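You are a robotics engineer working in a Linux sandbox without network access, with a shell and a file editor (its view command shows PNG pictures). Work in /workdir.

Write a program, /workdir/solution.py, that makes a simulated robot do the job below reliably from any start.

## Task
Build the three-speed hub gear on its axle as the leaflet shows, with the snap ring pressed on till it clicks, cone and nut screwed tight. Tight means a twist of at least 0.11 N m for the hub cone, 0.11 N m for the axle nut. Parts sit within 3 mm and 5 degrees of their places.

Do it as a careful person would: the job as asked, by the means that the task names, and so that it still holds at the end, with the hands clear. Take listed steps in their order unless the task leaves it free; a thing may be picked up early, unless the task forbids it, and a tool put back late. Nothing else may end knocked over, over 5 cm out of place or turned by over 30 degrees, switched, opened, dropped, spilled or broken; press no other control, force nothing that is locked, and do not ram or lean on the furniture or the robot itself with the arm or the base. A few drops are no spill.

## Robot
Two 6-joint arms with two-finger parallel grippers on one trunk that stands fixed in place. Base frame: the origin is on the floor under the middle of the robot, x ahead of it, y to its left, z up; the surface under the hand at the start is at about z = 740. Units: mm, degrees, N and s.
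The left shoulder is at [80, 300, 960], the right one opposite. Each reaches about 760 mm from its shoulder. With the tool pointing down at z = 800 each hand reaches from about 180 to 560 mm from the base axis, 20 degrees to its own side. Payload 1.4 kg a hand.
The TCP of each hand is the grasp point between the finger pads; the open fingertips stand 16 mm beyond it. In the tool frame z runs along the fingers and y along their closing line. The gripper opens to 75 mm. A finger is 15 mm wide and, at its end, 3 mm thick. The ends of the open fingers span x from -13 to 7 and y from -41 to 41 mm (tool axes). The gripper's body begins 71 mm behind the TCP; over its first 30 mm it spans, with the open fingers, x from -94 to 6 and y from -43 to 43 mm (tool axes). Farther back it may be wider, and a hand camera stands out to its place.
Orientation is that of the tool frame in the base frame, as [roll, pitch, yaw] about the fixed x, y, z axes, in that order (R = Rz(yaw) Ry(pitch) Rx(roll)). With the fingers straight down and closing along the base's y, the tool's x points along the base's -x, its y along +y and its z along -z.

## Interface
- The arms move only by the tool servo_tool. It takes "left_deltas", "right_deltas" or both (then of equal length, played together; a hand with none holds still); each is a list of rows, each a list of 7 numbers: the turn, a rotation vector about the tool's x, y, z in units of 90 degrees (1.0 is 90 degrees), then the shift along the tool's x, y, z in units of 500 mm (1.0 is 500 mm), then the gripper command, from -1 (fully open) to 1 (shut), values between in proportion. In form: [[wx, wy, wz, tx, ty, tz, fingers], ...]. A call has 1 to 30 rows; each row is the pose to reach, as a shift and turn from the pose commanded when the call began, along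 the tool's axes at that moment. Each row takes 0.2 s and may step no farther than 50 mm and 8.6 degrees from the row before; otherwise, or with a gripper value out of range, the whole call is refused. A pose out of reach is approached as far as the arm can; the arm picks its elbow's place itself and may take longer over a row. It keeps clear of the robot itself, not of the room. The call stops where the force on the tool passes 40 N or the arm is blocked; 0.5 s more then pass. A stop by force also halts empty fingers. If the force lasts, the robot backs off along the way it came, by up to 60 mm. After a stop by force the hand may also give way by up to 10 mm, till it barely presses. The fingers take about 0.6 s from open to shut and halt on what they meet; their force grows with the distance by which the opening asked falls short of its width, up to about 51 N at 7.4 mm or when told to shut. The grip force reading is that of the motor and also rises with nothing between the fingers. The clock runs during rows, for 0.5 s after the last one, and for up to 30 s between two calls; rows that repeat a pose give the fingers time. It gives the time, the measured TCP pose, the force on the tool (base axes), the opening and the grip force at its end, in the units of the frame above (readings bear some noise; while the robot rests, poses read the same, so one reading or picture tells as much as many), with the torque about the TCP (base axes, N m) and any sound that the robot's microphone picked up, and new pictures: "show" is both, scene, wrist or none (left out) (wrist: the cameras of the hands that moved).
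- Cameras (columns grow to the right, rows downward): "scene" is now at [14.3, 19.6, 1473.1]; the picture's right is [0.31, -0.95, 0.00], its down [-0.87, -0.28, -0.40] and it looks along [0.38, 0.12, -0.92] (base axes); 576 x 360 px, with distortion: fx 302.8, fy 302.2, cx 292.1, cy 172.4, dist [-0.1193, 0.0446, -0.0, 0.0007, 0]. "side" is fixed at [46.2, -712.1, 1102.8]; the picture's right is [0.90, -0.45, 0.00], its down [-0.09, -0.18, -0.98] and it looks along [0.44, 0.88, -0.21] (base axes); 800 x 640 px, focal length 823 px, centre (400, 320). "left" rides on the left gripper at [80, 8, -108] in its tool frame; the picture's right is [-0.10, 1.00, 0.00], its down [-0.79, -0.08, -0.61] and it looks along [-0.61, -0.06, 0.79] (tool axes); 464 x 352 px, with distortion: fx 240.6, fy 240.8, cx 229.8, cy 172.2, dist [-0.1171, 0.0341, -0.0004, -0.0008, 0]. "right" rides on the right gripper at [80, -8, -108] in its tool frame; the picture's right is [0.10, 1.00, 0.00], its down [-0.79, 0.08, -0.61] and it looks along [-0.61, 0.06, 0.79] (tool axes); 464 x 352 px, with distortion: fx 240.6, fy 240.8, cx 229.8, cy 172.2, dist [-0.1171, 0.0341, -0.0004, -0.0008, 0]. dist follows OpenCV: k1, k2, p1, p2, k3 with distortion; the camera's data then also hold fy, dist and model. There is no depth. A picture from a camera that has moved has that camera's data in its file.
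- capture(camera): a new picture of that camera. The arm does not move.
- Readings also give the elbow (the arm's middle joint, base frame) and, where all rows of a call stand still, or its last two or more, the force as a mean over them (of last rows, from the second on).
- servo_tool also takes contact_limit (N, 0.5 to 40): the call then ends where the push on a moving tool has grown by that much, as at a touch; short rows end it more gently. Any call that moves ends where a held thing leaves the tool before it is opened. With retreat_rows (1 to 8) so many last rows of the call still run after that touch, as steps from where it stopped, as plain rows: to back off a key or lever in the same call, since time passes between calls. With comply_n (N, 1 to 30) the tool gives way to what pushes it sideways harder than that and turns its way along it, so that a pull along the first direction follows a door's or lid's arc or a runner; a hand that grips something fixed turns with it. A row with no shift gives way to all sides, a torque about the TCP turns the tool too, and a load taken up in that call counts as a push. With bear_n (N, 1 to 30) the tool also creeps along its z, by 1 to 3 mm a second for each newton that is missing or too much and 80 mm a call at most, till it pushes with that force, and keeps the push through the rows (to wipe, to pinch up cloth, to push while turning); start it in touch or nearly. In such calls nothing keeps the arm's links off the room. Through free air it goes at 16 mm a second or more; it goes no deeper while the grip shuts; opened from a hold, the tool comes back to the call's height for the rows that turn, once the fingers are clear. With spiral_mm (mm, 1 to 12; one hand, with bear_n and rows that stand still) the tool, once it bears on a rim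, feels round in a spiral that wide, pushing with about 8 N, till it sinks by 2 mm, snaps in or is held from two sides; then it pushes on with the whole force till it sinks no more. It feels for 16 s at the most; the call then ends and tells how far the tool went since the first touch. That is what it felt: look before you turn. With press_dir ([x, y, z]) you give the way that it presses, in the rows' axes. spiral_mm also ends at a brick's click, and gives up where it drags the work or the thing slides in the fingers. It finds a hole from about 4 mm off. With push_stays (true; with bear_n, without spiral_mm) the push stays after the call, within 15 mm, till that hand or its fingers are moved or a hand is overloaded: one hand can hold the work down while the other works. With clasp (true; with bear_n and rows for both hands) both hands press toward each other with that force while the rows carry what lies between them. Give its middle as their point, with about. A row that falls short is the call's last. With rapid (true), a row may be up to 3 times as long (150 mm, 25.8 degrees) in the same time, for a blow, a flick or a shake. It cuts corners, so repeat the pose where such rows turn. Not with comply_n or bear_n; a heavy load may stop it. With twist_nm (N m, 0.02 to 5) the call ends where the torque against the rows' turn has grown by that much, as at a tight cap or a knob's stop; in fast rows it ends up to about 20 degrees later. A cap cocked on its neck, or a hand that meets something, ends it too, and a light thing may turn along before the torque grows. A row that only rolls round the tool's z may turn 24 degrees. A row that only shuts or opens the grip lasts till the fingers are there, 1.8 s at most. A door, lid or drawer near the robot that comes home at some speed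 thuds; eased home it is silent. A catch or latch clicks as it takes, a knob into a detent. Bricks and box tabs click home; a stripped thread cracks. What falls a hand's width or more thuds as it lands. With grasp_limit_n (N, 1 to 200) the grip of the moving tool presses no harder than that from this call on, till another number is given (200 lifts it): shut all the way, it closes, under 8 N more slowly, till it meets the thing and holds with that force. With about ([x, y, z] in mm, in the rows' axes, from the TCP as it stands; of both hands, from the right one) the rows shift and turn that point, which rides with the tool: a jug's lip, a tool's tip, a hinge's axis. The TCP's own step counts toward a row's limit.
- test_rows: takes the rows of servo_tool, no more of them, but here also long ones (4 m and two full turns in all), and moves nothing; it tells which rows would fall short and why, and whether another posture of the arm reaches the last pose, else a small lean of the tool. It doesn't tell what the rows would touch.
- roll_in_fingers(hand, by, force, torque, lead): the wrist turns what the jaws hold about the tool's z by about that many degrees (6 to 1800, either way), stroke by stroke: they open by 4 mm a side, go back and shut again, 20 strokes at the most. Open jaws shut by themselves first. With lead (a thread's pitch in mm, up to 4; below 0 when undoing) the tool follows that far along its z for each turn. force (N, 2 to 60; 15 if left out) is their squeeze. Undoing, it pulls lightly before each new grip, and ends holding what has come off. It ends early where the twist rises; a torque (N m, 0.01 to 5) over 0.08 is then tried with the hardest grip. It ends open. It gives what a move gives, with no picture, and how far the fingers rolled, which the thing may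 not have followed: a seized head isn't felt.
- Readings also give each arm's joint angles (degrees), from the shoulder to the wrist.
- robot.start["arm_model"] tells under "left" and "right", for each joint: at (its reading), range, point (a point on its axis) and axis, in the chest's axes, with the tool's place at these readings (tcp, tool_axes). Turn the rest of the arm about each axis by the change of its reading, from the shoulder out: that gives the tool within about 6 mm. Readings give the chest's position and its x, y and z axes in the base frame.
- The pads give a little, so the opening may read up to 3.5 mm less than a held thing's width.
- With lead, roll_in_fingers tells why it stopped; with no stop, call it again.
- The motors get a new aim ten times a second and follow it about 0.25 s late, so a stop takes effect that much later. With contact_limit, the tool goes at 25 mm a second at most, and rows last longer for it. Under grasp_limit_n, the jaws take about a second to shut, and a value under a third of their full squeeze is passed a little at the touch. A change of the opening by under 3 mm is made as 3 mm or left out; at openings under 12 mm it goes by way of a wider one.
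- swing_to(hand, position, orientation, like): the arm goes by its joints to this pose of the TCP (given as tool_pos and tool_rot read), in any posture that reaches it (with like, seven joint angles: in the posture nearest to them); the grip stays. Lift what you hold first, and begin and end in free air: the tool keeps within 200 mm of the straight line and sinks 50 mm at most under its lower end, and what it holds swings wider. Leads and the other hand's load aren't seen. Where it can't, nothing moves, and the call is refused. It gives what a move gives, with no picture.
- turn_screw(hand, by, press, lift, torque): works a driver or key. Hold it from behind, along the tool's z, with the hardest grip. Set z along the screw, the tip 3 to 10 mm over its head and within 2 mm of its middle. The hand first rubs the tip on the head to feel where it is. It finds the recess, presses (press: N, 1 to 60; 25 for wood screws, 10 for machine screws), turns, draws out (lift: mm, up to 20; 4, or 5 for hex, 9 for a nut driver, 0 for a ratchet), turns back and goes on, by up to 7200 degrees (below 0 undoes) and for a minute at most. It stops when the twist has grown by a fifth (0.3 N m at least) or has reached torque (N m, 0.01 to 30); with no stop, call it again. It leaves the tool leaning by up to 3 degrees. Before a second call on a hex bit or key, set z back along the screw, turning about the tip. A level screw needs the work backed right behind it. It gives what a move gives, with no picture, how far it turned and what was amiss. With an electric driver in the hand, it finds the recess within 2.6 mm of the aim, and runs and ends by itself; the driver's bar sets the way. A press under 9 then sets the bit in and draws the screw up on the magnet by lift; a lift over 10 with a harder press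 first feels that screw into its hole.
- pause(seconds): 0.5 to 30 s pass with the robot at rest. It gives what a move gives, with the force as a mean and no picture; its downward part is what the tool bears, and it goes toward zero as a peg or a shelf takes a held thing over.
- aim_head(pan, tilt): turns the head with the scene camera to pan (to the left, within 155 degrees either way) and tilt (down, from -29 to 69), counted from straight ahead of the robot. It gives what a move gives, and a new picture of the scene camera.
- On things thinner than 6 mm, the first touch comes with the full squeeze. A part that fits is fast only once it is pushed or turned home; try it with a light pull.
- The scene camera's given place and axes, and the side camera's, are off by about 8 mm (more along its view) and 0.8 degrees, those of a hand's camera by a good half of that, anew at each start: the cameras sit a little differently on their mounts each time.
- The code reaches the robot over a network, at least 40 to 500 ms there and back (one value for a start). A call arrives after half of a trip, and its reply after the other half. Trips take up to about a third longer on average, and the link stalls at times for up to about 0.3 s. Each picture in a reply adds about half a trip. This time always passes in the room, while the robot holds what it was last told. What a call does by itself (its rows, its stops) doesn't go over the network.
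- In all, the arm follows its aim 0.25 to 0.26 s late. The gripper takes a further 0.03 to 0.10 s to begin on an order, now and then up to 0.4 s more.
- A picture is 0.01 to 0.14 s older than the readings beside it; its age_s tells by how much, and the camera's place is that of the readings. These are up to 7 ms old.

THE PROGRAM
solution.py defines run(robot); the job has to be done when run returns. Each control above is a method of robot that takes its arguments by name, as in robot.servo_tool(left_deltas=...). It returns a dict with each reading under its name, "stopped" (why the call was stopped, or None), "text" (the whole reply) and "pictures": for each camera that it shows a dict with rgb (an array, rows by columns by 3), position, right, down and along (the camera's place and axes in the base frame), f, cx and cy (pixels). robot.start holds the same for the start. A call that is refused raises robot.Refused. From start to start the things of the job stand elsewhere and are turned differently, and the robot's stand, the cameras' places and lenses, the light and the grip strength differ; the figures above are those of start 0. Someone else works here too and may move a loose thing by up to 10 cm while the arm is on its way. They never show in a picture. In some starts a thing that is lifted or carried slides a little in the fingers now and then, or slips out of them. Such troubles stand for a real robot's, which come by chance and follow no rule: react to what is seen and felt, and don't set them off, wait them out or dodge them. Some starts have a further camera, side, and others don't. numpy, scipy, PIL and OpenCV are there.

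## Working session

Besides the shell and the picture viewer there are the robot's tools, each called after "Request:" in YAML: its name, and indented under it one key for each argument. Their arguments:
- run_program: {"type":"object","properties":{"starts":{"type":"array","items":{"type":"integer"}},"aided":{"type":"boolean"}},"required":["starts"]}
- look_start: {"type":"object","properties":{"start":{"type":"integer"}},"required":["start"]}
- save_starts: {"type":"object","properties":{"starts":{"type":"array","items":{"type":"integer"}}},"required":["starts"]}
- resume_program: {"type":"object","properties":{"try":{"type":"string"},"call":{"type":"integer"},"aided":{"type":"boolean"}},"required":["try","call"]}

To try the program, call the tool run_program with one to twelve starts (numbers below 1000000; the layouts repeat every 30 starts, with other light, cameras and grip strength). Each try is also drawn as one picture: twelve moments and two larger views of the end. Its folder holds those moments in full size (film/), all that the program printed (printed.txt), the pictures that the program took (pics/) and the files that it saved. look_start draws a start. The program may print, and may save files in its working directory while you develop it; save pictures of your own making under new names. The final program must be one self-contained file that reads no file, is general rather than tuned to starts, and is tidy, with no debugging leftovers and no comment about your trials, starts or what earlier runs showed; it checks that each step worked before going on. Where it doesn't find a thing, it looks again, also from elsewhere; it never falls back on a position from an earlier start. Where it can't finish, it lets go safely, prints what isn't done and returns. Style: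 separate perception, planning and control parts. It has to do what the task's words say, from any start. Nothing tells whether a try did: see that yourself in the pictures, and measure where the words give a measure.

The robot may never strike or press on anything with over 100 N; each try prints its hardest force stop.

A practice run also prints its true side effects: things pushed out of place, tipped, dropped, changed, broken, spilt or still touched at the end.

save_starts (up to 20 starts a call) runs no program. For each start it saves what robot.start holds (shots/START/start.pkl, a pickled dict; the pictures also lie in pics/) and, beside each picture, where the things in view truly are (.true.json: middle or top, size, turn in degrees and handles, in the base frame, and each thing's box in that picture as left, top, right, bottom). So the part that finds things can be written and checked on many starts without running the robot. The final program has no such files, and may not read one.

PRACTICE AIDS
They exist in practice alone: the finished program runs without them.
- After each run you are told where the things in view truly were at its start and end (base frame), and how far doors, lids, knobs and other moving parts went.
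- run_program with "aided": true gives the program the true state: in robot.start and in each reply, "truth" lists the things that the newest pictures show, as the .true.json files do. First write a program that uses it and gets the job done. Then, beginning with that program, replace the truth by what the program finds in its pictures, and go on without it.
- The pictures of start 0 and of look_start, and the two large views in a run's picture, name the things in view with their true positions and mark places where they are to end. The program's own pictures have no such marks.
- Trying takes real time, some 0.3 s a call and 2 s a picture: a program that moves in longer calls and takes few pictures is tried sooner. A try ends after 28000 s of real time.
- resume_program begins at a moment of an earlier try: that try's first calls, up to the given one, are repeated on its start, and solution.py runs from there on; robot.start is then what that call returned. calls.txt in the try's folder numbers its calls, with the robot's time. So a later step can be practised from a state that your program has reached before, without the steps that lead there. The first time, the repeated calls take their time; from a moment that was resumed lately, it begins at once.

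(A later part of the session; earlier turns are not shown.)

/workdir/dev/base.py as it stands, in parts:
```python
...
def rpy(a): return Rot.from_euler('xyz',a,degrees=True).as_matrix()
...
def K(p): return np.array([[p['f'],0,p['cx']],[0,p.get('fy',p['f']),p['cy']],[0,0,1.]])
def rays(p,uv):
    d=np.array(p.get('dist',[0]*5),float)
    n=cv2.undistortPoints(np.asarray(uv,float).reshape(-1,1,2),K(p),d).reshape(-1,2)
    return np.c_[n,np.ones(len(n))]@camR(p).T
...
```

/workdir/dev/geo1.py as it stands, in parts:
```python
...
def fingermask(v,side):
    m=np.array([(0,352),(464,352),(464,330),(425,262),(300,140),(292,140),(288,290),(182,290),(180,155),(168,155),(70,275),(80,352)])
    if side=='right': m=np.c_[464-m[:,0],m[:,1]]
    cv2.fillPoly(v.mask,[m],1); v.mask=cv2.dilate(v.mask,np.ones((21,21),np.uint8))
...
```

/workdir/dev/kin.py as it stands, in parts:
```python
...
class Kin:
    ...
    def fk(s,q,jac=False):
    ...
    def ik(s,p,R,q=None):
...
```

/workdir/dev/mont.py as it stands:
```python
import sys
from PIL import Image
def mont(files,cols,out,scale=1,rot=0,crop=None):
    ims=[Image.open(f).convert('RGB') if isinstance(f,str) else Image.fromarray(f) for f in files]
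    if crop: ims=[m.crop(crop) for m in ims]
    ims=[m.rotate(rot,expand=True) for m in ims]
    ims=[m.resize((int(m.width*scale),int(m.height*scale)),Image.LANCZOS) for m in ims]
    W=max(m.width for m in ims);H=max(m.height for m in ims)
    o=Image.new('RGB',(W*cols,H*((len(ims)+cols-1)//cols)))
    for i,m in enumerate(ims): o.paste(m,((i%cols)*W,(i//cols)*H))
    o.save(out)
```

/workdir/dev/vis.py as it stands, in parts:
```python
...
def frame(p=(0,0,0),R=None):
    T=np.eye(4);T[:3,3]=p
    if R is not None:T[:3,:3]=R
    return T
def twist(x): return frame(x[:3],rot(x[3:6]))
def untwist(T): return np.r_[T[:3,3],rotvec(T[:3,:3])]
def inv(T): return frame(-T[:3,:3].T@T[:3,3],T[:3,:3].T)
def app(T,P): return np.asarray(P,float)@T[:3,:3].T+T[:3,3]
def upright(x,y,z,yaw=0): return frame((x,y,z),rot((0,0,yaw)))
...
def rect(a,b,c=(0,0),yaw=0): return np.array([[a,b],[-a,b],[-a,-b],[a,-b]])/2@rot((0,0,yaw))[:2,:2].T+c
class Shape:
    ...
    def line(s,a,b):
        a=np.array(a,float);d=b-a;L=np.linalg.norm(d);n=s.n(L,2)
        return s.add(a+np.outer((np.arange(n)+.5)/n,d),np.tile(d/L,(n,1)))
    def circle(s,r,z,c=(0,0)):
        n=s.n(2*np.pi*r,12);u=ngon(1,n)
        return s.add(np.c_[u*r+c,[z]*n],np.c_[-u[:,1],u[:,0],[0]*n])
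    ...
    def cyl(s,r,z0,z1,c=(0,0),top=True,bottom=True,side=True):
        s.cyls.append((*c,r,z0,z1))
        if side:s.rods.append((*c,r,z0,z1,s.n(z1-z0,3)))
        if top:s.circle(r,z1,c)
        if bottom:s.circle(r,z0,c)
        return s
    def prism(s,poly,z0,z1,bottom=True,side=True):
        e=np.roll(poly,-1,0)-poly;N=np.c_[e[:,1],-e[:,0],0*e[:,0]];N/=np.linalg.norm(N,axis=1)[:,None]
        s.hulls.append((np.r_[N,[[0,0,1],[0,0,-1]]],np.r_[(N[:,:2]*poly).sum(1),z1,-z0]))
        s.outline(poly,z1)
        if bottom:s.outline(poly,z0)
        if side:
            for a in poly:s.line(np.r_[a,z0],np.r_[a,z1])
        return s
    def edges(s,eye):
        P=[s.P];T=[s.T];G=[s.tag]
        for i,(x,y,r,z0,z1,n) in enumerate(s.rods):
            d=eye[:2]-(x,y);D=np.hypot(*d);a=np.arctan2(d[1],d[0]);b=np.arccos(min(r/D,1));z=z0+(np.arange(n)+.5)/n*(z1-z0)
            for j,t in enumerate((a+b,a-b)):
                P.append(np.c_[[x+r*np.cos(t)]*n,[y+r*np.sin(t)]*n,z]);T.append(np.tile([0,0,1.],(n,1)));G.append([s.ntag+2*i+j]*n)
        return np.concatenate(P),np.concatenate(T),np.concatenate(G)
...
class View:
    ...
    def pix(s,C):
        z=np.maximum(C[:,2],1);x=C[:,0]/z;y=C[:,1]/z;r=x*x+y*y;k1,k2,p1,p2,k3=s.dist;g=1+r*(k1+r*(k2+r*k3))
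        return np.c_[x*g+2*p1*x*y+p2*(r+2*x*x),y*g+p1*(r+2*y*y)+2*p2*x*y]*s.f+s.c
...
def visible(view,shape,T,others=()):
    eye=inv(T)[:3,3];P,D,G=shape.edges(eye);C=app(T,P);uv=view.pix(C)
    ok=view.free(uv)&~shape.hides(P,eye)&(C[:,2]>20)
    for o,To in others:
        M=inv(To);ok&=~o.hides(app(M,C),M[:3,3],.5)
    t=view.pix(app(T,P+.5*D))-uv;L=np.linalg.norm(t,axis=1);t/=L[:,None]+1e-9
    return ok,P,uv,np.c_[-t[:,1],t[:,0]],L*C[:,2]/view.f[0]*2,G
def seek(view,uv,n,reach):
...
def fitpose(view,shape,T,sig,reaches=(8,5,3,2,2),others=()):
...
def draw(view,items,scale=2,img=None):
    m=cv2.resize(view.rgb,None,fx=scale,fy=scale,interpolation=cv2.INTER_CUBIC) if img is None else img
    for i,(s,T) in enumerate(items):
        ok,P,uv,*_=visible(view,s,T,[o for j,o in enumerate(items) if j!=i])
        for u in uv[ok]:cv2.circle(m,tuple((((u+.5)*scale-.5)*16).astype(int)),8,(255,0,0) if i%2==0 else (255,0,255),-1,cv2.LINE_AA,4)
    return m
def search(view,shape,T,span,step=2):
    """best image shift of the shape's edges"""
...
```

View /workdir/pics/a.png

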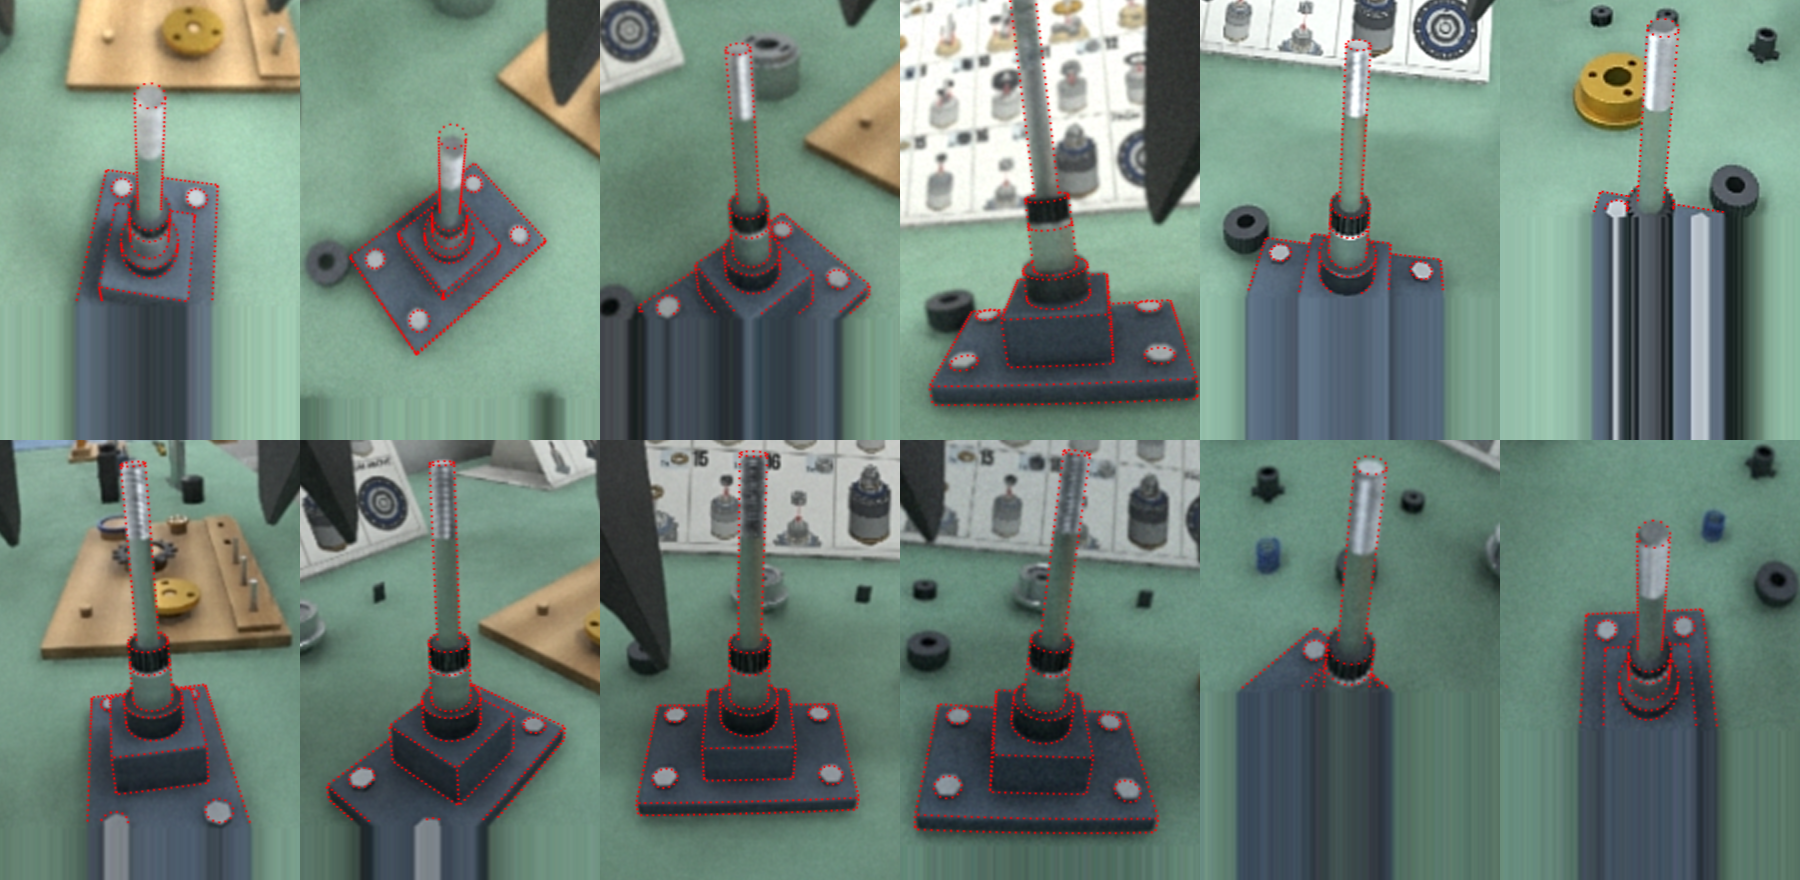

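```bash
cd /workdir/dev && cat > dimfit.py <<'E'
from vis import *
def dimfit(build,D,obs,sig=[20,20,20,5,5,5],fixed=(),iters=4,reach=2,dsig=2.):
    D=dict(D);keys=[k for k in D if k not in fixed];obs=[list(o) for o in obs];sig=np.array(sig,float)
    for it in range(iters):
        sh=build(D);alt=[build({**D,k:D[k]+.02},sh.counts) for k in keys]
        A=np.eye(len(keys))/dsig**2;b=np.zeros(len(keys));rs=[]
        for o in obs:
            v=o[0];f=fitpose(v,sh,o[1],sig,(reach+1,reach))
            if f is None:continue
            T=o[1]=f[0];ok,P,uv,n,fs,G=visible(v,sh,T);P,uv,n,fs=P[ok],uv[ok],n[ok],fs[ok]
            off,g=seek(v,uv,n,reach);r=-off;w=np.clip((g-2)/10,0,1)*np.minimum(1,fs*1.5)/(1+(r/(reach/2.5))**2)**2
            J=np.array([((v.pix(app(T@twist(d),P))-uv)*n).sum(1)/1e-2 for d in np.eye(6)*1e-2]).T
            eye=inv(T)[:3,3];K=np.array([((v.pix(app(T,a.edges(eye)[0][ok]))-uv)*n).sum(1)/.02 for a in alt]).T
            Hi=np.linalg.inv(J.T@(J*w[:,None])+np.diag(1/sig**2));B=K.T@(J*w[:,None])
            A+=K.T@(K*w[:,None])-B@Hi@B.T;b+=K.T@(w*r)-B@Hi@(J.T@(w*r));rs.append(np.sqrt((w*r*r).sum()/w.sum()))
        d=-np.linalg.solve(A,b)
        for k,x in zip(keys,d):D[k]+=x
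    print('rms',np.mean(rs).round(3),'dict('+','.join(f'{k}={v:.2f}' for k,v in D.items())+')')
    return D,obs
E
cat > geo2.py <<'E'
from geo1 import *
from dimfit import *
OUT=pickle.load(open('fix0.pkl','rb'));Ls={n:pickle.load(open(f'../runs/008_start{n}/log.pkl','rb'))[1] for n in(22,3,10)}
def fixture(d,counts=None):
    s=Shape(2.5,counts);g=type('d',(),d)
    s.prism(rect(g.pa,g.pb),0,g.ph).prism(rect(g.ba,g.bb),g.ph,g.bh).cyl(g.cr,g.bh,g.ch).cyl(g.sr,g.ch,g.sh).cyl(g.gr,g.sh,g.gh,bottom=False).cyl(g.ar,g.gh,g.ah,bottom=False,top=False).circle(g.tr,g.th).circle(g.ar,g.t0)
    for c in rect(2*g.bx,2*g.by): s.circle(g.br,g.bt,c)
    return s
D.update(tr=4,th=146.5,t0=116,ah=145)
if __name__=='__main__':
  allobs=[];ids=[]
  for n in Ls:
    obs=[]
    for m,i,T,q in OUT:
        if m==n and q>.45:
            l=Ls[n][i];v=View(l['r']['pictures'][l['side']]);fingermask(v,l['side']);obs.append((v,T));ids.append((n,i))
    d,obs=dimfit(fixture,D,obs,fixed=('pb','ah'),iters=5);allobs+=obs
  d,obs=dimfit(fixture,d,allobs,fixed=('pb','ah'),iters=3)
  sh=fixture(d);R=[]
  for (n,i),(v,T) in zip(ids,obs):
    o=fitpose(v,sh,T,[20,20,20,5,5,5],(2,2));R.append((n,i,*o))
  pickle.dump((d,R),open('fix1.pkl','wb'))
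E
time python3 geo2.py
cat > kerr.py <<'E'
from vis import *
import pickle
from kin import Kin,rpy
from scipy.optimize import least_squares
np.set_printoptions(precision=2,suppress=True,linewidth=200)
d,R=pickle.load(open('fix1.pkl','rb'))
for n,F in((22,(410,80)),(3,(414,-71)),(10,(464,81))):
  s,L=pickle.load(open(f'../runs/008_start{n}/log.pkl','rb'))
  for side in('left','right'):
    k=Kin(s,side);O=[]
    for m,i,T,H,q,c in R:
        if m==n and L[i]['side']==side and q>.6:
            r=L[i]['r'];tool=frame(r[side+'_tool_pos'],rpy(r[side+'_tool_rot']));v=View(r['pictures'][side])
            qq=k.ik(tool[:3,3],tool[:3,:3],np.array(r[side+'_joint angles'])[k.idx])[0]
            O.append((qq,tool,inv(tool)@v.T,T,np.linalg.cholesky(np.linalg.inv(np.linalg.inv(H+1e-3*np.eye(6))*.25+np.diag([.04]*3+[.0025]*3))).T))
    if n==22 and side=='left': print(np.array([untwist(o[2]) for o in O]).std(0))
    def res(x,mode,raw=False):
        out=[]
        for q,tool,M,T,W in O:
            dq=x[9:15] if 'j' in mode else 0*q
            t=frame(*k.fk(q+dq))@inv(frame(*k.fk(q)))@tool
            e=untwist(inv(T)@inv(t@M@twist(x[3:9]))@upright(x[0],x[1],740,x[2]))
            out.append(e if raw else W@e)
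        return np.array(out) if raw else np.r_[np.concatenate(out),x[3:6]/5,x[6:9]/(.5 if 'j' in mode else 5),x[9:15]/3]
    for mode in('m','j'):
        r=least_squares(res,np.r_[F,0,np.zeros(12)],args=(mode,),loss='soft_l1')
        print(n,side,mode,len(O),r.x,'\n    cost %.0f'%r.cost,res(r.x,mode,True).std(0))
E
time python3 kerr.py
```

```text
rms 0.305 dict(pa=64.11,pb=96.00,ph=7.13,ba=39.68,bb=39.47,bh=28.04,cr=12.80,ch=40.67,sr=8.62,sh=57.73,gr=8.52,gh=69.67,ar=4.63,ah=145.00,bx=20.02,by=37.17,br=4.94,bt=11.41,tr=3.62,th=146.87,t0=117.67)
rms 0.295 dict(pa=64.03,pb=96.00,ph=7.27,ba=39.38,bb=39.49,bh=28.23,cr=12.75,ch=40.82,sr=8.62,sh=57.83,gr=8.52,gh=69.69,ar=4.68,ah=145.00,bx=20.09,by=37.13,br=4.92,bt=11.47,tr=3.70,th=146.96,t0=117.82)
rms 0.276 dict(pa=64.09,pb=96.00,ph=7.33,ba=39.57,bb=39.41,bh=28.29,cr=12.81,ch=40.82,sr=8.63,sh=60.00,gr=8.61,gh=69.68,ar=4.67,ah=145.00,bx=20.08,by=37.18,br=4.88,bt=11.46,tr=3.67,th=146.71,t0=117.47)
rms 0.291 dict(pa=64.07,pb=96.00,ph=7.25,ba=39.51,bb=39.46,bh=28.21,cr=12.76,ch=40.86,sr=8.60,sh=60.14,gr=8.57,gh=69.64,ar=4.67,ah=145.00,bx=20.06,by=37.16,br=4.91,bt=11.45,tr=3.66,th=146.72,t0=117.58)
[0.23 0.23 0.16 0.04 0.05 0.03]
22 left m 23 [409.59  63.84   0.97 -10.22   5.09  10.41   2.23   2.11  -0.05   0.     0.     0.     0.     0.     0.  ] 
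    cost 1144 [1.86 1.94 2.98 0.79 1.73 0.31]
22 left j 23 [399.31  83.06   0.77  -0.34   0.8    2.74   0.14   0.18   0.06   0.     0.07   0.57   1.96   1.88   1.22] 
    cost 212 [1.15 0.86 0.6  0.22 0.29 0.22]
22 right m 21 [409.1   75.59  -0.85  -0.71  -3.01   0.93  -0.4    0.22   0.09   0.     0.     0.     0.     0.     0.  ] 
    cost 370 [1.21 1.59 1.54 0.41 0.47 0.44]
22 right j 21 [408.91  80.45  -0.12   0.35   2.68   0.17   0.03   0.18   0.05  -0.     0.43   0.57  -1.54  -0.58  -0.64] 
    cost 211 [0.76 0.79 1.01 0.34 0.27 0.43]
3 left m 20 [414.61 -50.72  -1.32   8.74 -11.01 -12.26  -3.54  -1.36  -1.94   0.     0.     0.     0.     0.     0.  ] 
    cost 1439 [2.62 3.27 5.73 1.4  2.83 1.29]
3 left j 20 [422.72 -80.22  -0.65  -0.16   1.36  -3.55   0.14   0.16   0.14  -0.     0.56  -0.07  -4.66  -2.67   1.18] 
    cost 217 [0.72 1.1  1.17 0.96 0.45 1.23]
3 right m 23 [406.15 -63.04  -1.15   8.83   0.37   9.16   1.35  -0.57  -3.36   0.     0.     0.     0.     0.     0.  ] 
    cost 793 [1.56 1.23 2.47 0.78 1.62 0.29]
3 right j 23 [409.96 -78.75  -0.79   1.6    0.02   5.03   0.35   0.12  -0.04   0.     0.3    0.35   0.07   2.8   -2.32] 
    cost 225 [0.98 0.8  0.97 0.28 0.36 0.17]
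10 left m 24 [456.59  80.91   0.02   1.48  -8.53  -0.29   0.05  -0.07   1.04   0.     0.     0.     0.     0.     0.  ] 
    cost 305 [0.96 1.08 1.17 0.26 0.27 0.21]
10 left j 24 [459.94  79.16   0.    -0.46  -6.02  -0.22   0.33   0.42   0.33  -0.     0.44  -0.2   -0.62   0.04  -0.9 ] 
    cost 237 [0.97 0.94 1.03 0.19 0.25 0.21]
10 right m 21 [459.09  92.38  -0.69   7.6    0.29   5.45   1.85  -1.52   0.05   0.     0.     0.     0.     0.     0.  ] 
    cost 933 [2.68 1.64 2.18 0.67 1.49 0.27]
10 right j 21 [450.2   78.75  -0.67   2.38   2.4   -2.95  -0.41  -0.29  -0.38  -0.     0.36   1.19   0.94   0.92   1.19] 
    cost 240 [0.87 0.84 1.31 0.33 0.25 0.24]
real	0m12.267s
user	0m12.096s
sys	0m0.255s

real	0m16.445s
user	0m16.522s
sys	0m0.088s
```

```bash
cd /workdir/dev && cat > kerr2.py <<'E'
from vis import *
import pickle,sys
from kin import Kin,rpy
from scipy.optimize import least_squares
from scipy.spatial.transform import Rotation as Rot
np.set_printoptions(precision=2,suppress=True,linewidth=200)
d,R=pickle.load(open('fix1.pkl','rb'))
def fkv(k,Q):
    N=len(Q);T=np.tile(np.eye(4),(N,1,1));Ts=[]
    for i in range(6):
        M=np.tile(np.eye(4),(N,1,1));M[:,:3,:3]=Rot.from_rotvec(np.radians(Q[:,i]-k.at[i])[:,None]*k.ax[i]).as_matrix();M[:,:3,3]=k.pt[i]-M[:,:3,:3]@k.pt[i]
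        T=T@M;Ts.append(T)
    return T@frame(k.p0,k.R0),Ts
def grav(k,Q):
    T,Ts=fkv(k,Q);coms=[k.pt[0],(k.pt[1]+k.pt[2])/2,(k.pt[2]+k.pt[3])/2,(k.pt[3]+k.pt[4])/2,k.pt[5],k.pt[5]+[0,0,-45]];ms=[.1,1.47,.98,.47,.4,.7]
    C=[t[:,:3,:3]@c+t[:,:3,3] for t,c in zip(Ts,coms)];out=[]
    for i in range(6):
        a=Ts[i][:,:3,:3]@k.ax[i];p=Ts[i][:,:3,:3]@k.pt[i]+Ts[i][:,:3,3]
        out.append(sum((np.cross(C[j]-p,[0,0,-9.81e-3*ms[j]])*a).sum(1) for j in range(i,6)))
    return np.array(out).T
def tw(E): return np.c_[E[:,:3,3],np.degrees(Rot.from_matrix(E[:,:3,:3]).as_rotvec())]
def load(n):
  s,L=pickle.load(open(f'../runs/008_start{n}/log.pkl','rb'));A={}
  for side in('left','right'):
    k=Kin(s,side);O=[]
    for m,i,T,H,q,c in R:
        if m==n and L[i]['side']==side and q>.6:
            r=L[i]['r'];tool=frame(r[side+'_tool_pos'],rpy(r[side+'_tool_rot']));v=View(r['pictures'][side])
            qq=k.ik(tool[:3,3],tool[:3,:3],np.array(r[side+'_joint angles'])[k.idx])[0]
            qc=k.ik(*L[i]['cmd'],qq)[0]
            O.append((qq,tool,inv(tool)@v.T,T,np.linalg.cholesky(np.linalg.inv(np.linalg.inv(H+1e-3*np.eye(6))*.25+np.diag([.04]*3+[.0025]*3))).T,qc-qq))
    Q,tool,M,T,W,lag=map(np.array,zip(*O));M=M[0]@twist(tw(inv(M[0])@M).mean(0))
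    A[side]=(k,Q,M,T,W,lag,grav(k,Q))
  return A
SIG=dict(off=[3]*6,mount=[5]*3+[.5]*3,flex=[1e-3,.2,.2,.5,.5,.5],back=[.5]*6,gain=[1]*6,base=[2]*3+[.3]*3,tip=[3]*3+[2]*3,sg=[.5]*6,sin=[.5]*6,cos=[.5]*6)
def solve(A,F,terms,show=False):
    def res(x,raw=False):
        out=[];j=4
        for side,(k,Q,M,T,W,lag,G) in A.items():
            P={t:np.zeros(6) for t in SIG}
            for t in terms:P[t]=x[j:j+6]*SIG[t];j+=6
            dq=P['off']+P['flex']*G+P['back']*np.tanh(lag/.15)+P['gain']*(Q-k.at)/57+P['sg']*np.tanh(G/.05)+P['sin']*np.sin(np.radians(Q)*2)+P['cos']*np.cos(np.radians(Q)*2)
            B=frame(k.pt[0]);C=B@twist(P['base'])@inv(B)@fkv(k,Q+dq)[0]@twist(P['tip'])@M@twist(P['mount'])
            T2=T.copy();T2[:,:3,3]*=1+x[3]/100
            e=tw(np.linalg.inv(C@T2)@upright(x[0],x[1],740,x[2]))
            out.append(e if raw else np.einsum('nij,nj->ni',W,e))
        return np.concatenate(out) if raw else np.r_[np.concatenate(out).ravel(),x[3:]]
    r=least_squares(res,np.r_[F,0,0,np.zeros(12*len(terms))],loss='soft_l1')
    print(terms,'cost %.0f'%r.cost,res(r.x,True).std(0),r.x[:4])
    if show:
        for i,t in enumerate(terms):print('   ',t,r.x[4+6*i:10+6*i]*SIG[t],r.x[4+6*(i+len(terms)):10+6*(i+len(terms))]*SIG[t])
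if __name__=='__main__':
  for n,F in((22,(410,80)),(3,(414,-71)),(10,(464,81))):
    A=load(n);print(n)
    for ex in([],['flex'],['back'],['gain'],['base'],['sg']):solve(A,F,['off','mount']+ex)
    solve(A,F,['off','mount','flex','back','gain','base','sg'],True)
E
time python3 kerr2.py
```

```text
22
['off', 'mount'] cost 412 [0.99 0.81 0.84 0.28 0.27 0.34] [401.79  87.     1.24  -0.08]
['off', 'mount', 'flex'] cost 317 [0.72 0.76 0.65 0.23 0.21 0.32] [400.67  87.53   1.34   0.59]
['off', 'mount', 'back'] cost 315 [0.83 0.77 0.64 0.22 0.23 0.35] [403.51  88.26   1.38   0.03]
['off', 'mount', 'gain'] cost 346 [0.99 0.71 0.68 0.21 0.21 0.33] [403.22  85.62   1.08   0.2 ]
['off', 'mount', 'base'] cost 340 [0.7  0.72 0.75 0.26 0.28 0.31] [402.42  87.31   1.37  -0.22]
['off', 'mount', 'sg'] cost 409 [1.   0.8  0.84 0.28 0.28 0.33] [401.44  86.58   1.22  -0.15]
['off', 'mount', 'flex', 'back', 'gain', 'base', 'sg'] cost 212 [0.55 0.61 0.45 0.17 0.18 0.29] [401.52  90.95   1.66  -0.25]
    off [-0.99  0.09  1.14  1.72  1.71  1.27] [ 1.75 -0.55 -0.75 -0.78 -1.   -0.7 ]
    mount [ 0.38 -0.01  5.08 -0.37  0.06 -0.01] [-0.66 -0.69  3.88 -0.37  0.46  0.3 ]
    flex [ 0.    0.   -0.02  1.02  0.18  0.  ] [0.   0.07 0.06 0.12 0.15 0.  ]
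    back [-0.02 -0.04 -0.01 -0.06  0.01 -0.01] [ 0.02 -0.07 -0.03 -0.06  0.05 -0.01]
    gain [-0.01  0.75 -0.21  0.02 -1.14  0.11] [-0.45 -0.03 -0.01 -0.61 -0.97 -0.01]
    base [ 0.11  0.5  -1.09  0.   -0.65  0.01] [-0.11 -0.5   1.27 -0.9  -0.32  0.02]
    sg [ 0.    0.    0.03  0.04 -0.02  0.04] [-0.   -0.02 -0.02 -0.02 -0.08  0.01]
3
['off', 'mount'] cost 430 [0.89 0.94 1.05 0.68 0.41 0.87] [414.78 -86.65  -1.92   0.23]
['off', 'mount', 'flex'] cost 355 [0.78 0.92 0.7  0.65 0.36 0.84] [413.89 -86.08  -1.98   0.49]
['off', 'mount', 'back'] cost 331 [0.75 0.81 0.84 0.66 0.37 0.85] [416.23 -87.38  -2.25   0.16]
['off', 'mount', 'gain'] cost 362 [0.86 0.87 0.72 0.63 0.35 0.84] [415.82 -83.07  -1.67  -0.29]
['off', 'mount', 'base'] cost 376 [0.72 0.84 0.97 0.67 0.41 0.85] [414.73 -86.26  -1.86  -0.1 ]
['off', 'mount', 'sg'] cost 425 [0.94 0.94 1.04 0.68 0.4  0.85] [414.48 -86.44  -1.89   0.13]
['off', 'mount', 'flex', 'back', 'gain', 'base', 'sg'] cost 212 [0.55 0.65 0.52 0.62 0.35 0.83] [414.54 -86.94  -2.07  -0.3 ]
    off [ 1.24 -1.86 -0.18 -3.82 -3.04  1.19] [-1.26  0.54 -0.39  0.36  2.32 -2.16]
    mount [ 0.53 -2.59 -0.65 -0.32  0.04 -0.02] [ 2.04 -2.45  7.91 -0.12  0.07 -0.06]
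    flex [-0.    0.21 -0.1  -0.    0.18 -0.  ] [-0.    0.02  0.07  0.45  0.09  0.  ]
    back [-0.03 -0.04  0.08 -0.03 -0.01 -0.03] [-0.03 -0.06 -0.02 -0.1   0.05 -0.01]
    gain [-0.05 -1.13 -0.45 -0.88 -0.9   0.07] [-0.02  0.42 -0.22 -0.45 -0.89  0.12]
    base [-0.11  1.22 -0.23  0.63 -0.34 -0.01] [ 0.11 -1.22 -0.82 -0.2  -0.79 -0.01]
    sg [-0.   -0.04 -0.   -0.07 -0.09 -0.01] [-0.    0.01 -0.01  0.14  0.11  0.  ]
10
['off', 'mount'] cost 460 [0.93 0.9  1.18 0.26 0.25 0.24] [455.7   73.15  -1.08  -0.12]
['off', 'mount', 'flex'] cost 379 [0.83 0.9  0.98 0.21 0.19 0.21] [455.03  75.83  -0.77  -0.01]
['off', 'mount', 'back'] cost 338 [0.86 0.86 0.93 0.18 0.16 0.24] [458.11  73.27  -1.1    0.22]
['off', 'mount', 'gain'] cost 359 [0.98 0.76 0.99 0.17 0.18 0.21] [457.49  72.35  -1.07  -0.2 ]
['off', 'mount', 'base'] cost 371 [0.8  0.75 0.95 0.24 0.26 0.24] [455.34  73.93  -0.94  -0.55]
['off', 'mount', 'sg'] cost 454 [0.97 0.93 1.17 0.26 0.25 0.21] [455.46  73.19  -1.07  -0.12]
['off', 'mount', 'flex', 'back', 'gain', 'base', 'sg'] cost 197 [0.62 0.61 0.65 0.13 0.15 0.2 ] [455.21  75.19  -0.86   0.16]
    off [ 0.98  0.29 -0.42 -0.22 -0.29 -0.81] [-0.76 -0.99  0.01  1.81  0.28  1.02]
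    mount [ 0.01 -8.68  1.43  0.07  0.39  0.31] [ 1.94 -1.08 -0.19 -0.46 -0.01 -0.03]
    flex [-0.    0.07  0.03  0.57  0.21 -0.  ] [-0.    0.1   0.06  0.13  0.01 -0.  ]
    back [ 0.02 -0.07 -0.04 -0.09 -0.   -0.01] [-0.07 -0.12 -0.04 -0.07 -0.05 -0.06]
    gain [-0.44  0.53  0.03 -0.22 -1.02 -0.07] [ 0.11  0.1   0.17 -0.39 -0.71  0.1 ]
    base [-0.08  0.63 -1.77 -0.18 -1.23 -0.01] [ 0.08 -0.63  0.1  -0.81 -0.63 -0.01]
    sg [-0.    0.01 -0.01 -0.01  0.01 -0.02] [ 0.   -0.03  0.    0.04 -0.23 -0.01]
real	0m12.124s
user	0m22.879s
sys	0m0.092s
```

```bash
cd /workdir/dev
python3 - <<'E'
from vis import *
import pickle
from mont import mont
s,L=pickle.load(open('../runs/007_start22/log.pkl','rb'))
own=[l for l in L if l['tag']=='own' and l['side']=='right']
print([l['r']['right_opening'] for l in own],[l['r']['right_gripper_force'] for l in own])
def g(m): return (255*(m/255.)**.5).astype(np.uint8)
ims=[cv2.resize(g(own[i]['r']['pictures']['right']['rgb'][130:300,110:360][::-1,::-1]),None,fx=3,fy=3,interpolation=cv2.INTER_CUBIC) for i in(0,3)]
ot=[l for l in L if l['tag']=='other']
ims+=[cv2.resize(g(ot[i]['r']['pictures']['right']['rgb'][::-1,::-1][205:318,165:332]),None,fx=4.5,fy=4.5,interpolation=cv2.INTER_CUBIC) for i in(4,1)]
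mont(ims,2,'../pics/a.png')
E
```

```text
[75.0, 56.0, 38.0, 19.0, 6.0, 0.0] [0.0, 0.1, 0.1, 0.0, 0.1, 45.1]
```

View /workdir/pics/a.png

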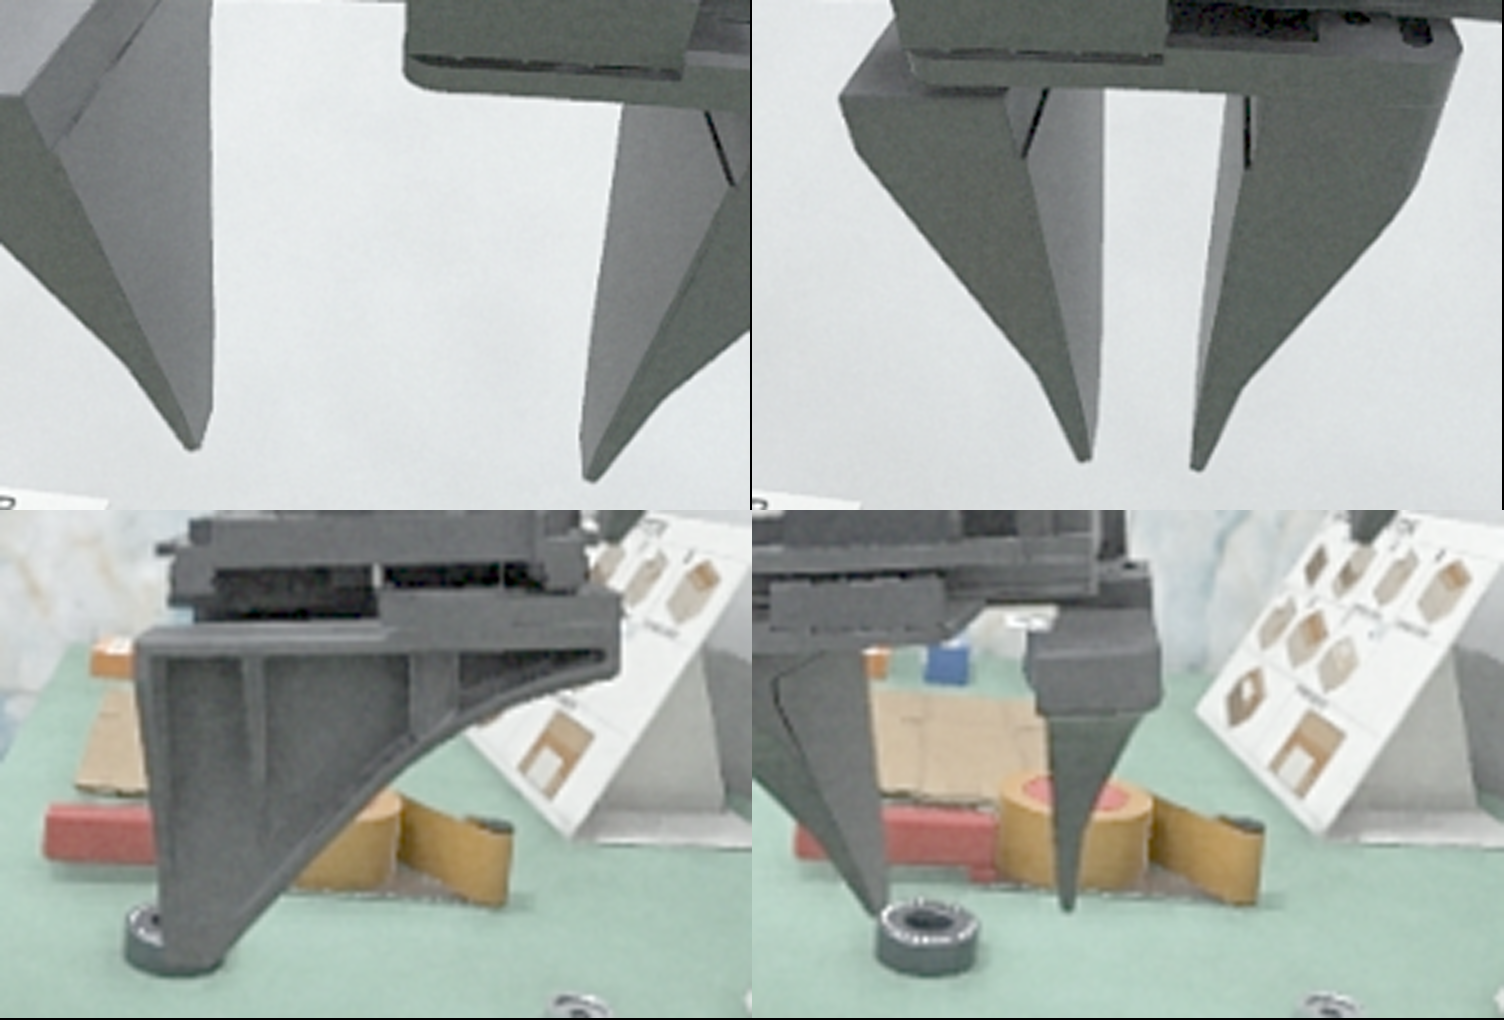

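```bash
cd /workdir/dev && python3 - <<'E'
from vis import *
import pickle
from kin import rpy
np.set_printoptions(precision=2,suppress=True,linewidth=200)
for i in range(0,40,4):
    s=pickle.load(open(f'../shots/{i}/start.pkl','rb'))
    o=[]
    for side in('left','right'):
        v=View(s['pictures'][side]);tool=frame(s[side+'_tool_pos'],rpy(s[side+'_tool_rot']));o+=[untwist(inv(tool)@v.T),v.f,v.c]
    print(i,*o[:4],v.dist[:2],s['pictures']['scene']['f'],s['pictures']['scene']['position'])
s,L=pickle.load(open('../runs/007_start22/log.pkl','rb'))
own=[l for l in L if l['tag']=='own' and l['side']=='right']
from base import rays
def ray(l,u,v):
    p=l['r']['pictures']['right'];uv=np.array([359-((u+.5)/3-.5),299-((v+.5)/3-.5)])
    T=inv(frame(l['r']['right_tool_pos'],rpy(l['r']['right_tool_rot'])))
    return app(T,p['position']),T[:3,:3]@rays(p,[uv])[0]
def tri(a,b,sg):
    o1,d1=ray(own[0],*a);o2,d2=ray(own[3],b[0]-752,b[1]);o1=o1-[0,sg*37.5,0];o2=o2-[0,sg*9.375,0]
    t=np.linalg.lstsq(np.c_[d1,-d2],o2-o1,rcond=None)[0];return (o1+d1*t[0]+o2+d2*t[1])/2
print('tip L',tri((194,450),(1085,461),1),'tip R',tri((592,482),(1197,470),-1))
print('kink L',tri((128,368),(1036,372),1),'kink R',tri((662,400),(1243,386),-1))
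print('heel L',tri((213,408),(1098,420),1),'heel R',tri((581,438),(1198,428),-1))
print('front top L',tri((22,97),(1008,92),1),'groove',tri((54,148),(1024,157),1),tri((733,184),(1248,168),-1))
def onp(l,u,v,y):
    o,d=ray(l,u,v);return o+d*(y-o[1])/d[1]
E
```

```text
0 [  79.75    8.3  -108.12  -28.55  -31.39   91.85] [240.6 240.8] [229.8 172.2] [  80.01   -7.31 -107.47  -30.66  -27.75   81.18] [-0.12  0.03] 302.8 [  14.3   19.6 1473.1]
4 [  80.11    7.65 -108.11  -28.43  -31.47   91.74] [240.6 240.8] [229.8 172.2] [  80.24   -8.09 -107.51  -30.58  -27.83   81.05] [-0.12  0.03] 338.8 [  21.7    6.2 1476.9]
8 [  80.14    7.56 -107.99  -28.46  -31.26   91.96] [240.6 240.8] [229.8 172.2] [  80.15   -8.4  -107.52  -30.57  -27.63   81.27] [-0.12  0.03] 300.7 [   8.1  -61.7 1491.8]
12 [  79.5     7.8  -108.21  -28.36  -31.43   91.75] [240.6 240.8] [229.8 172.2] [  79.53   -8.01 -107.6   -30.5   -27.76   81.05] [-0.12  0.03] 256.4 [  13.6   15.4 1471.7]
16 [  79.63    7.79 -107.99  -28.35  -31.47   91.66] [240.6 240.8] [229.8 172.2] [  76.35   -7.45 -104.32  -30.51  -27.81   80.98] [-0.12  0.03] 297.3 [  13.1    8.6 1470.4]
20 [  79.32    7.48 -108.27  -28.33  -31.29   91.68] [240.6 240.8] [229.8 172.2] [  79.2    -8.01 -107.52  -30.49  -27.65   81.02] [-0.12  0.03] 301.4 [  24.9    8.7 1480.1]
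24 [  79.72    7.4  -108.    -28.35  -31.46   91.68] [240.6 240.8] [229.8 172.2] [  79.34   -8.39 -107.61  -30.52  -27.77   81.05] [-0.12  0.03] 255.1 [  20.4   20.1 1478.1]
28 [  79.9     7.47 -107.79  -28.4   -31.35   91.81] [240.6 240.8] [229.8 172.2] [  79.52   -8.16 -107.72  -30.48  -27.71   81.12] [-0.12  0.03] 249.9 [  13.5    4.5 1470.4]
32 [  77.64    7.99 -105.33  -28.3   -31.34   91.72] [240.6 240.8] [229.8 172.2] [  80.4    -7.67 -107.7   -30.48  -27.67   81.03] [-0.12  0.03] 308.2 [  24.1  -10.5 1479.5]
36 [  79.31    7.88 -107.93  -28.4   -31.34   91.7 ] [240.6 240.8] [229.8 172.2] [  79.21   -7.55 -107.31  -30.58  -27.7    81.04] [-0.12  0.03] 253.4 [  16.8   17.3 1474.5]
tip L [ 8.11 -0.25 12.72] tip R [ 8.2  -3.31 12.18]
kink L [  6.38   7.05 -11.13] kink R [  7.06  -9.18 -13.64]
heel L [-2.48 -1.39 13.35] heel R [-5.44 -3.2  17.68]
front top L [  9.69   3.56 -65.47] groove [  8.48   3.03 -56.9 ] [  7.53  -5.02 -56.64]
```

```bash
cd /workdir/dev && cat > fing.py <<'E'
from vis import *
import pickle
from kin import rpy
from mont import mont
from scipy.optimize import least_squares
np.set_printoptions(precision=2,suppress=True,linewidth=200)
# outline of one finger: (x, y beyond the half opening, z)
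D=dict(ax=6.5,ay=0,az=16,at=1.8,kx=6.5,ky=8,kz=-11,ox=8,oy=24,oz=-48,cx=-6,cz=16,dx=-18,dz=0,dy=0,ex=-36,ez=-22,ey=0,fx=-56,fz=-40,fy=0,bx=8,by=2,bz=-50)
def fingers(d,w,counts=None):
    g=type('d',(),d);s=Shape(2,counts)
    for sg in(1,-1):
        f=lambda x,y,z:(x,sg*(y+w/2),z)
        for chain in([f(g.ax,g.ay+g.at,g.az),f(g.kx,g.ky,g.kz),f(g.ox,g.oy,g.oz)],[f(g.ax,g.ay,g.az),f(g.cx,g.ay,g.cz),f(g.dx,g.dy,g.dz),f(g.ex,g.ey,g.ez),f(g.fx,g.fy,g.fz)],[f(g.ax,g.ay,g.az),f(g.bx,g.by,g.bz)],[f(g.ax,g.ay,g.az),f(g.ax,g.ay+g.at,g.az)]):
            for a,b in zip(chain,chain[1:]):s.line(a,b)
    return s
def toolview(r,side):
    v=View(r['pictures'][side]);M=inv(frame(r[side+'_tool_pos'],rpy(r[side+'_tool_rot'])))@v.T;return v,M
if __name__=='__main__':
    s,L=pickle.load(open('../runs/007_start22/log.pkl','rb'))
    G=[]
    for side in('right','left'):
        own=[l for l in L if l['tag']=='own' and l['side']==side]
        G.append([(toolview(l['r'],side)[0],w) for l,w in zip(own,(75,56.25,37.5,18.75))]);G[-1]=[G[-1],inv(toolview(own[0]['r'],side)[1])]
    for i in range(40):
        s=pickle.load(open(f'../shots/{i}/start.pkl','rb'))
        for side in('right','left'):
            v,M=toolview(s,side);G.append([[(v,75)],inv(M)])
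    for g in G:
        v,w=g[0][0];g.append(g[1].copy());g[1]=search(v,fingers(D,75),g[1],24,1)[0]
    keys=[k for k in D if k not in('dz','ez','fz','bz','oz')];D0=dict(D)
    sig=np.array([4,4,4,.5,.5,.5])
    for it,reach in enumerate((5,5,4,3,3,2,2,2,2)):
        A=np.eye(len(keys))/9;b=np.array([(D[k]-D0[k])/9 for k in keys]);keep=[]
        S={w:fingers(D,w) for w in(75,56.25,37.5,18.75)};alt={w:[fingers({**D,k:D[k]+.02},w,S[w].counts) for k in keys] for w in S}
        for g in G:
            T=g[1];Js=[];Ks=[];rs=[];ws=[]
            for v,w in g[0]:
                ok,P,uv,n,fs,_=visible(v,S[w],T);P,uv,n=P[ok],uv[ok],n[ok];off,gg=seek(v,uv,n,reach)
                rs.append(-off);ws.append(np.clip((gg-2)/10,0,1)/(1+(off/(reach/2))**2)**2*(4 if len(g[0])>1 else 1))
                Js.append(np.array([((v.pix(app(twist(d)@T,P))-uv)*n).sum(1)/1e-2 for d in np.eye(6)*1e-2]).T)
                Ks.append(np.array([((v.pix(app(T,a.P[ok]))-uv)*n).sum(1)/.02 for a in alt[w]]).T)
            J,K,r,w=map(np.concatenate,(Js,Ks,rs,ws));x=untwist(T@inv(g[2]))
            Hi=np.linalg.inv(J.T@(J*w[:,None])+np.diag(1/sig**2));B=K.T@(J*w[:,None]);e=J.T@(w*r)+x/sig**2
            A+=K.T@(K*w[:,None])-B@Hi@B.T;b+=K.T@(w*r)-B@Hi@e;keep.append((Hi,B,e,np.sqrt((w*r*r).sum()/w.sum())))
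        d=-np.linalg.solve(A,b)
        for k,x in zip(keys,d):D[k]+=x
        for g,(Hi,B,e,_) in zip(G,keep):g[1]=twist(-Hi@(e+B.T@d))@g[1]
    print('dict('+','.join(f'{k}={v:.2f}' for k,v in D.items())+')',np.mean([k[3] for k in keep]))
    X=np.array([untwist(g[2]@inv(g[1])) for g in G]);print(X[:2],X.mean(0),X.std(0),np.abs(X).max(0))
    ims=[draw(G[a][0][b][0],[(fingers(D,G[a][0][b][1]),G[a][1])],3)[390:900,250:1150][::-1,::-1] for a,b in((0,0),(0,3),(1,1),(9,0))]
    mont(ims,2,'../pics/a.png')
E
time python3 fing.py
```

```text
dict(ax=4.87,ay=-0.01,az=16.45,at=3.34,kx=5.57,ky=7.77,kz=-11.25,ox=5.51,oy=23.16,oz=-48.00,cx=-5.98,cz=14.33,dx=-20.68,dz=0.00,dy=0.50,ex=-40.42,ez=-22.00,ey=1.86,fx=-56.06,fz=-40.00,fy=2.78,bx=5.58,by=3.36,bz=-50.00) 0.21151923337425468
[[-0.15  0.27  3.54 -0.05  0.46  0.44]
 [ 0.73  1.33  5.72  0.37  0.02 -0.06]] [-0.17  0.12 -0.68 -0.01  0.12  0.02] [3.18 3.21 4.28 0.29 0.24 0.27] [ 9.14  9.68 15.53  1.21  0.73  0.68]
real	0m6.499s
user	0m6.113s
sys	0m0.852s
```

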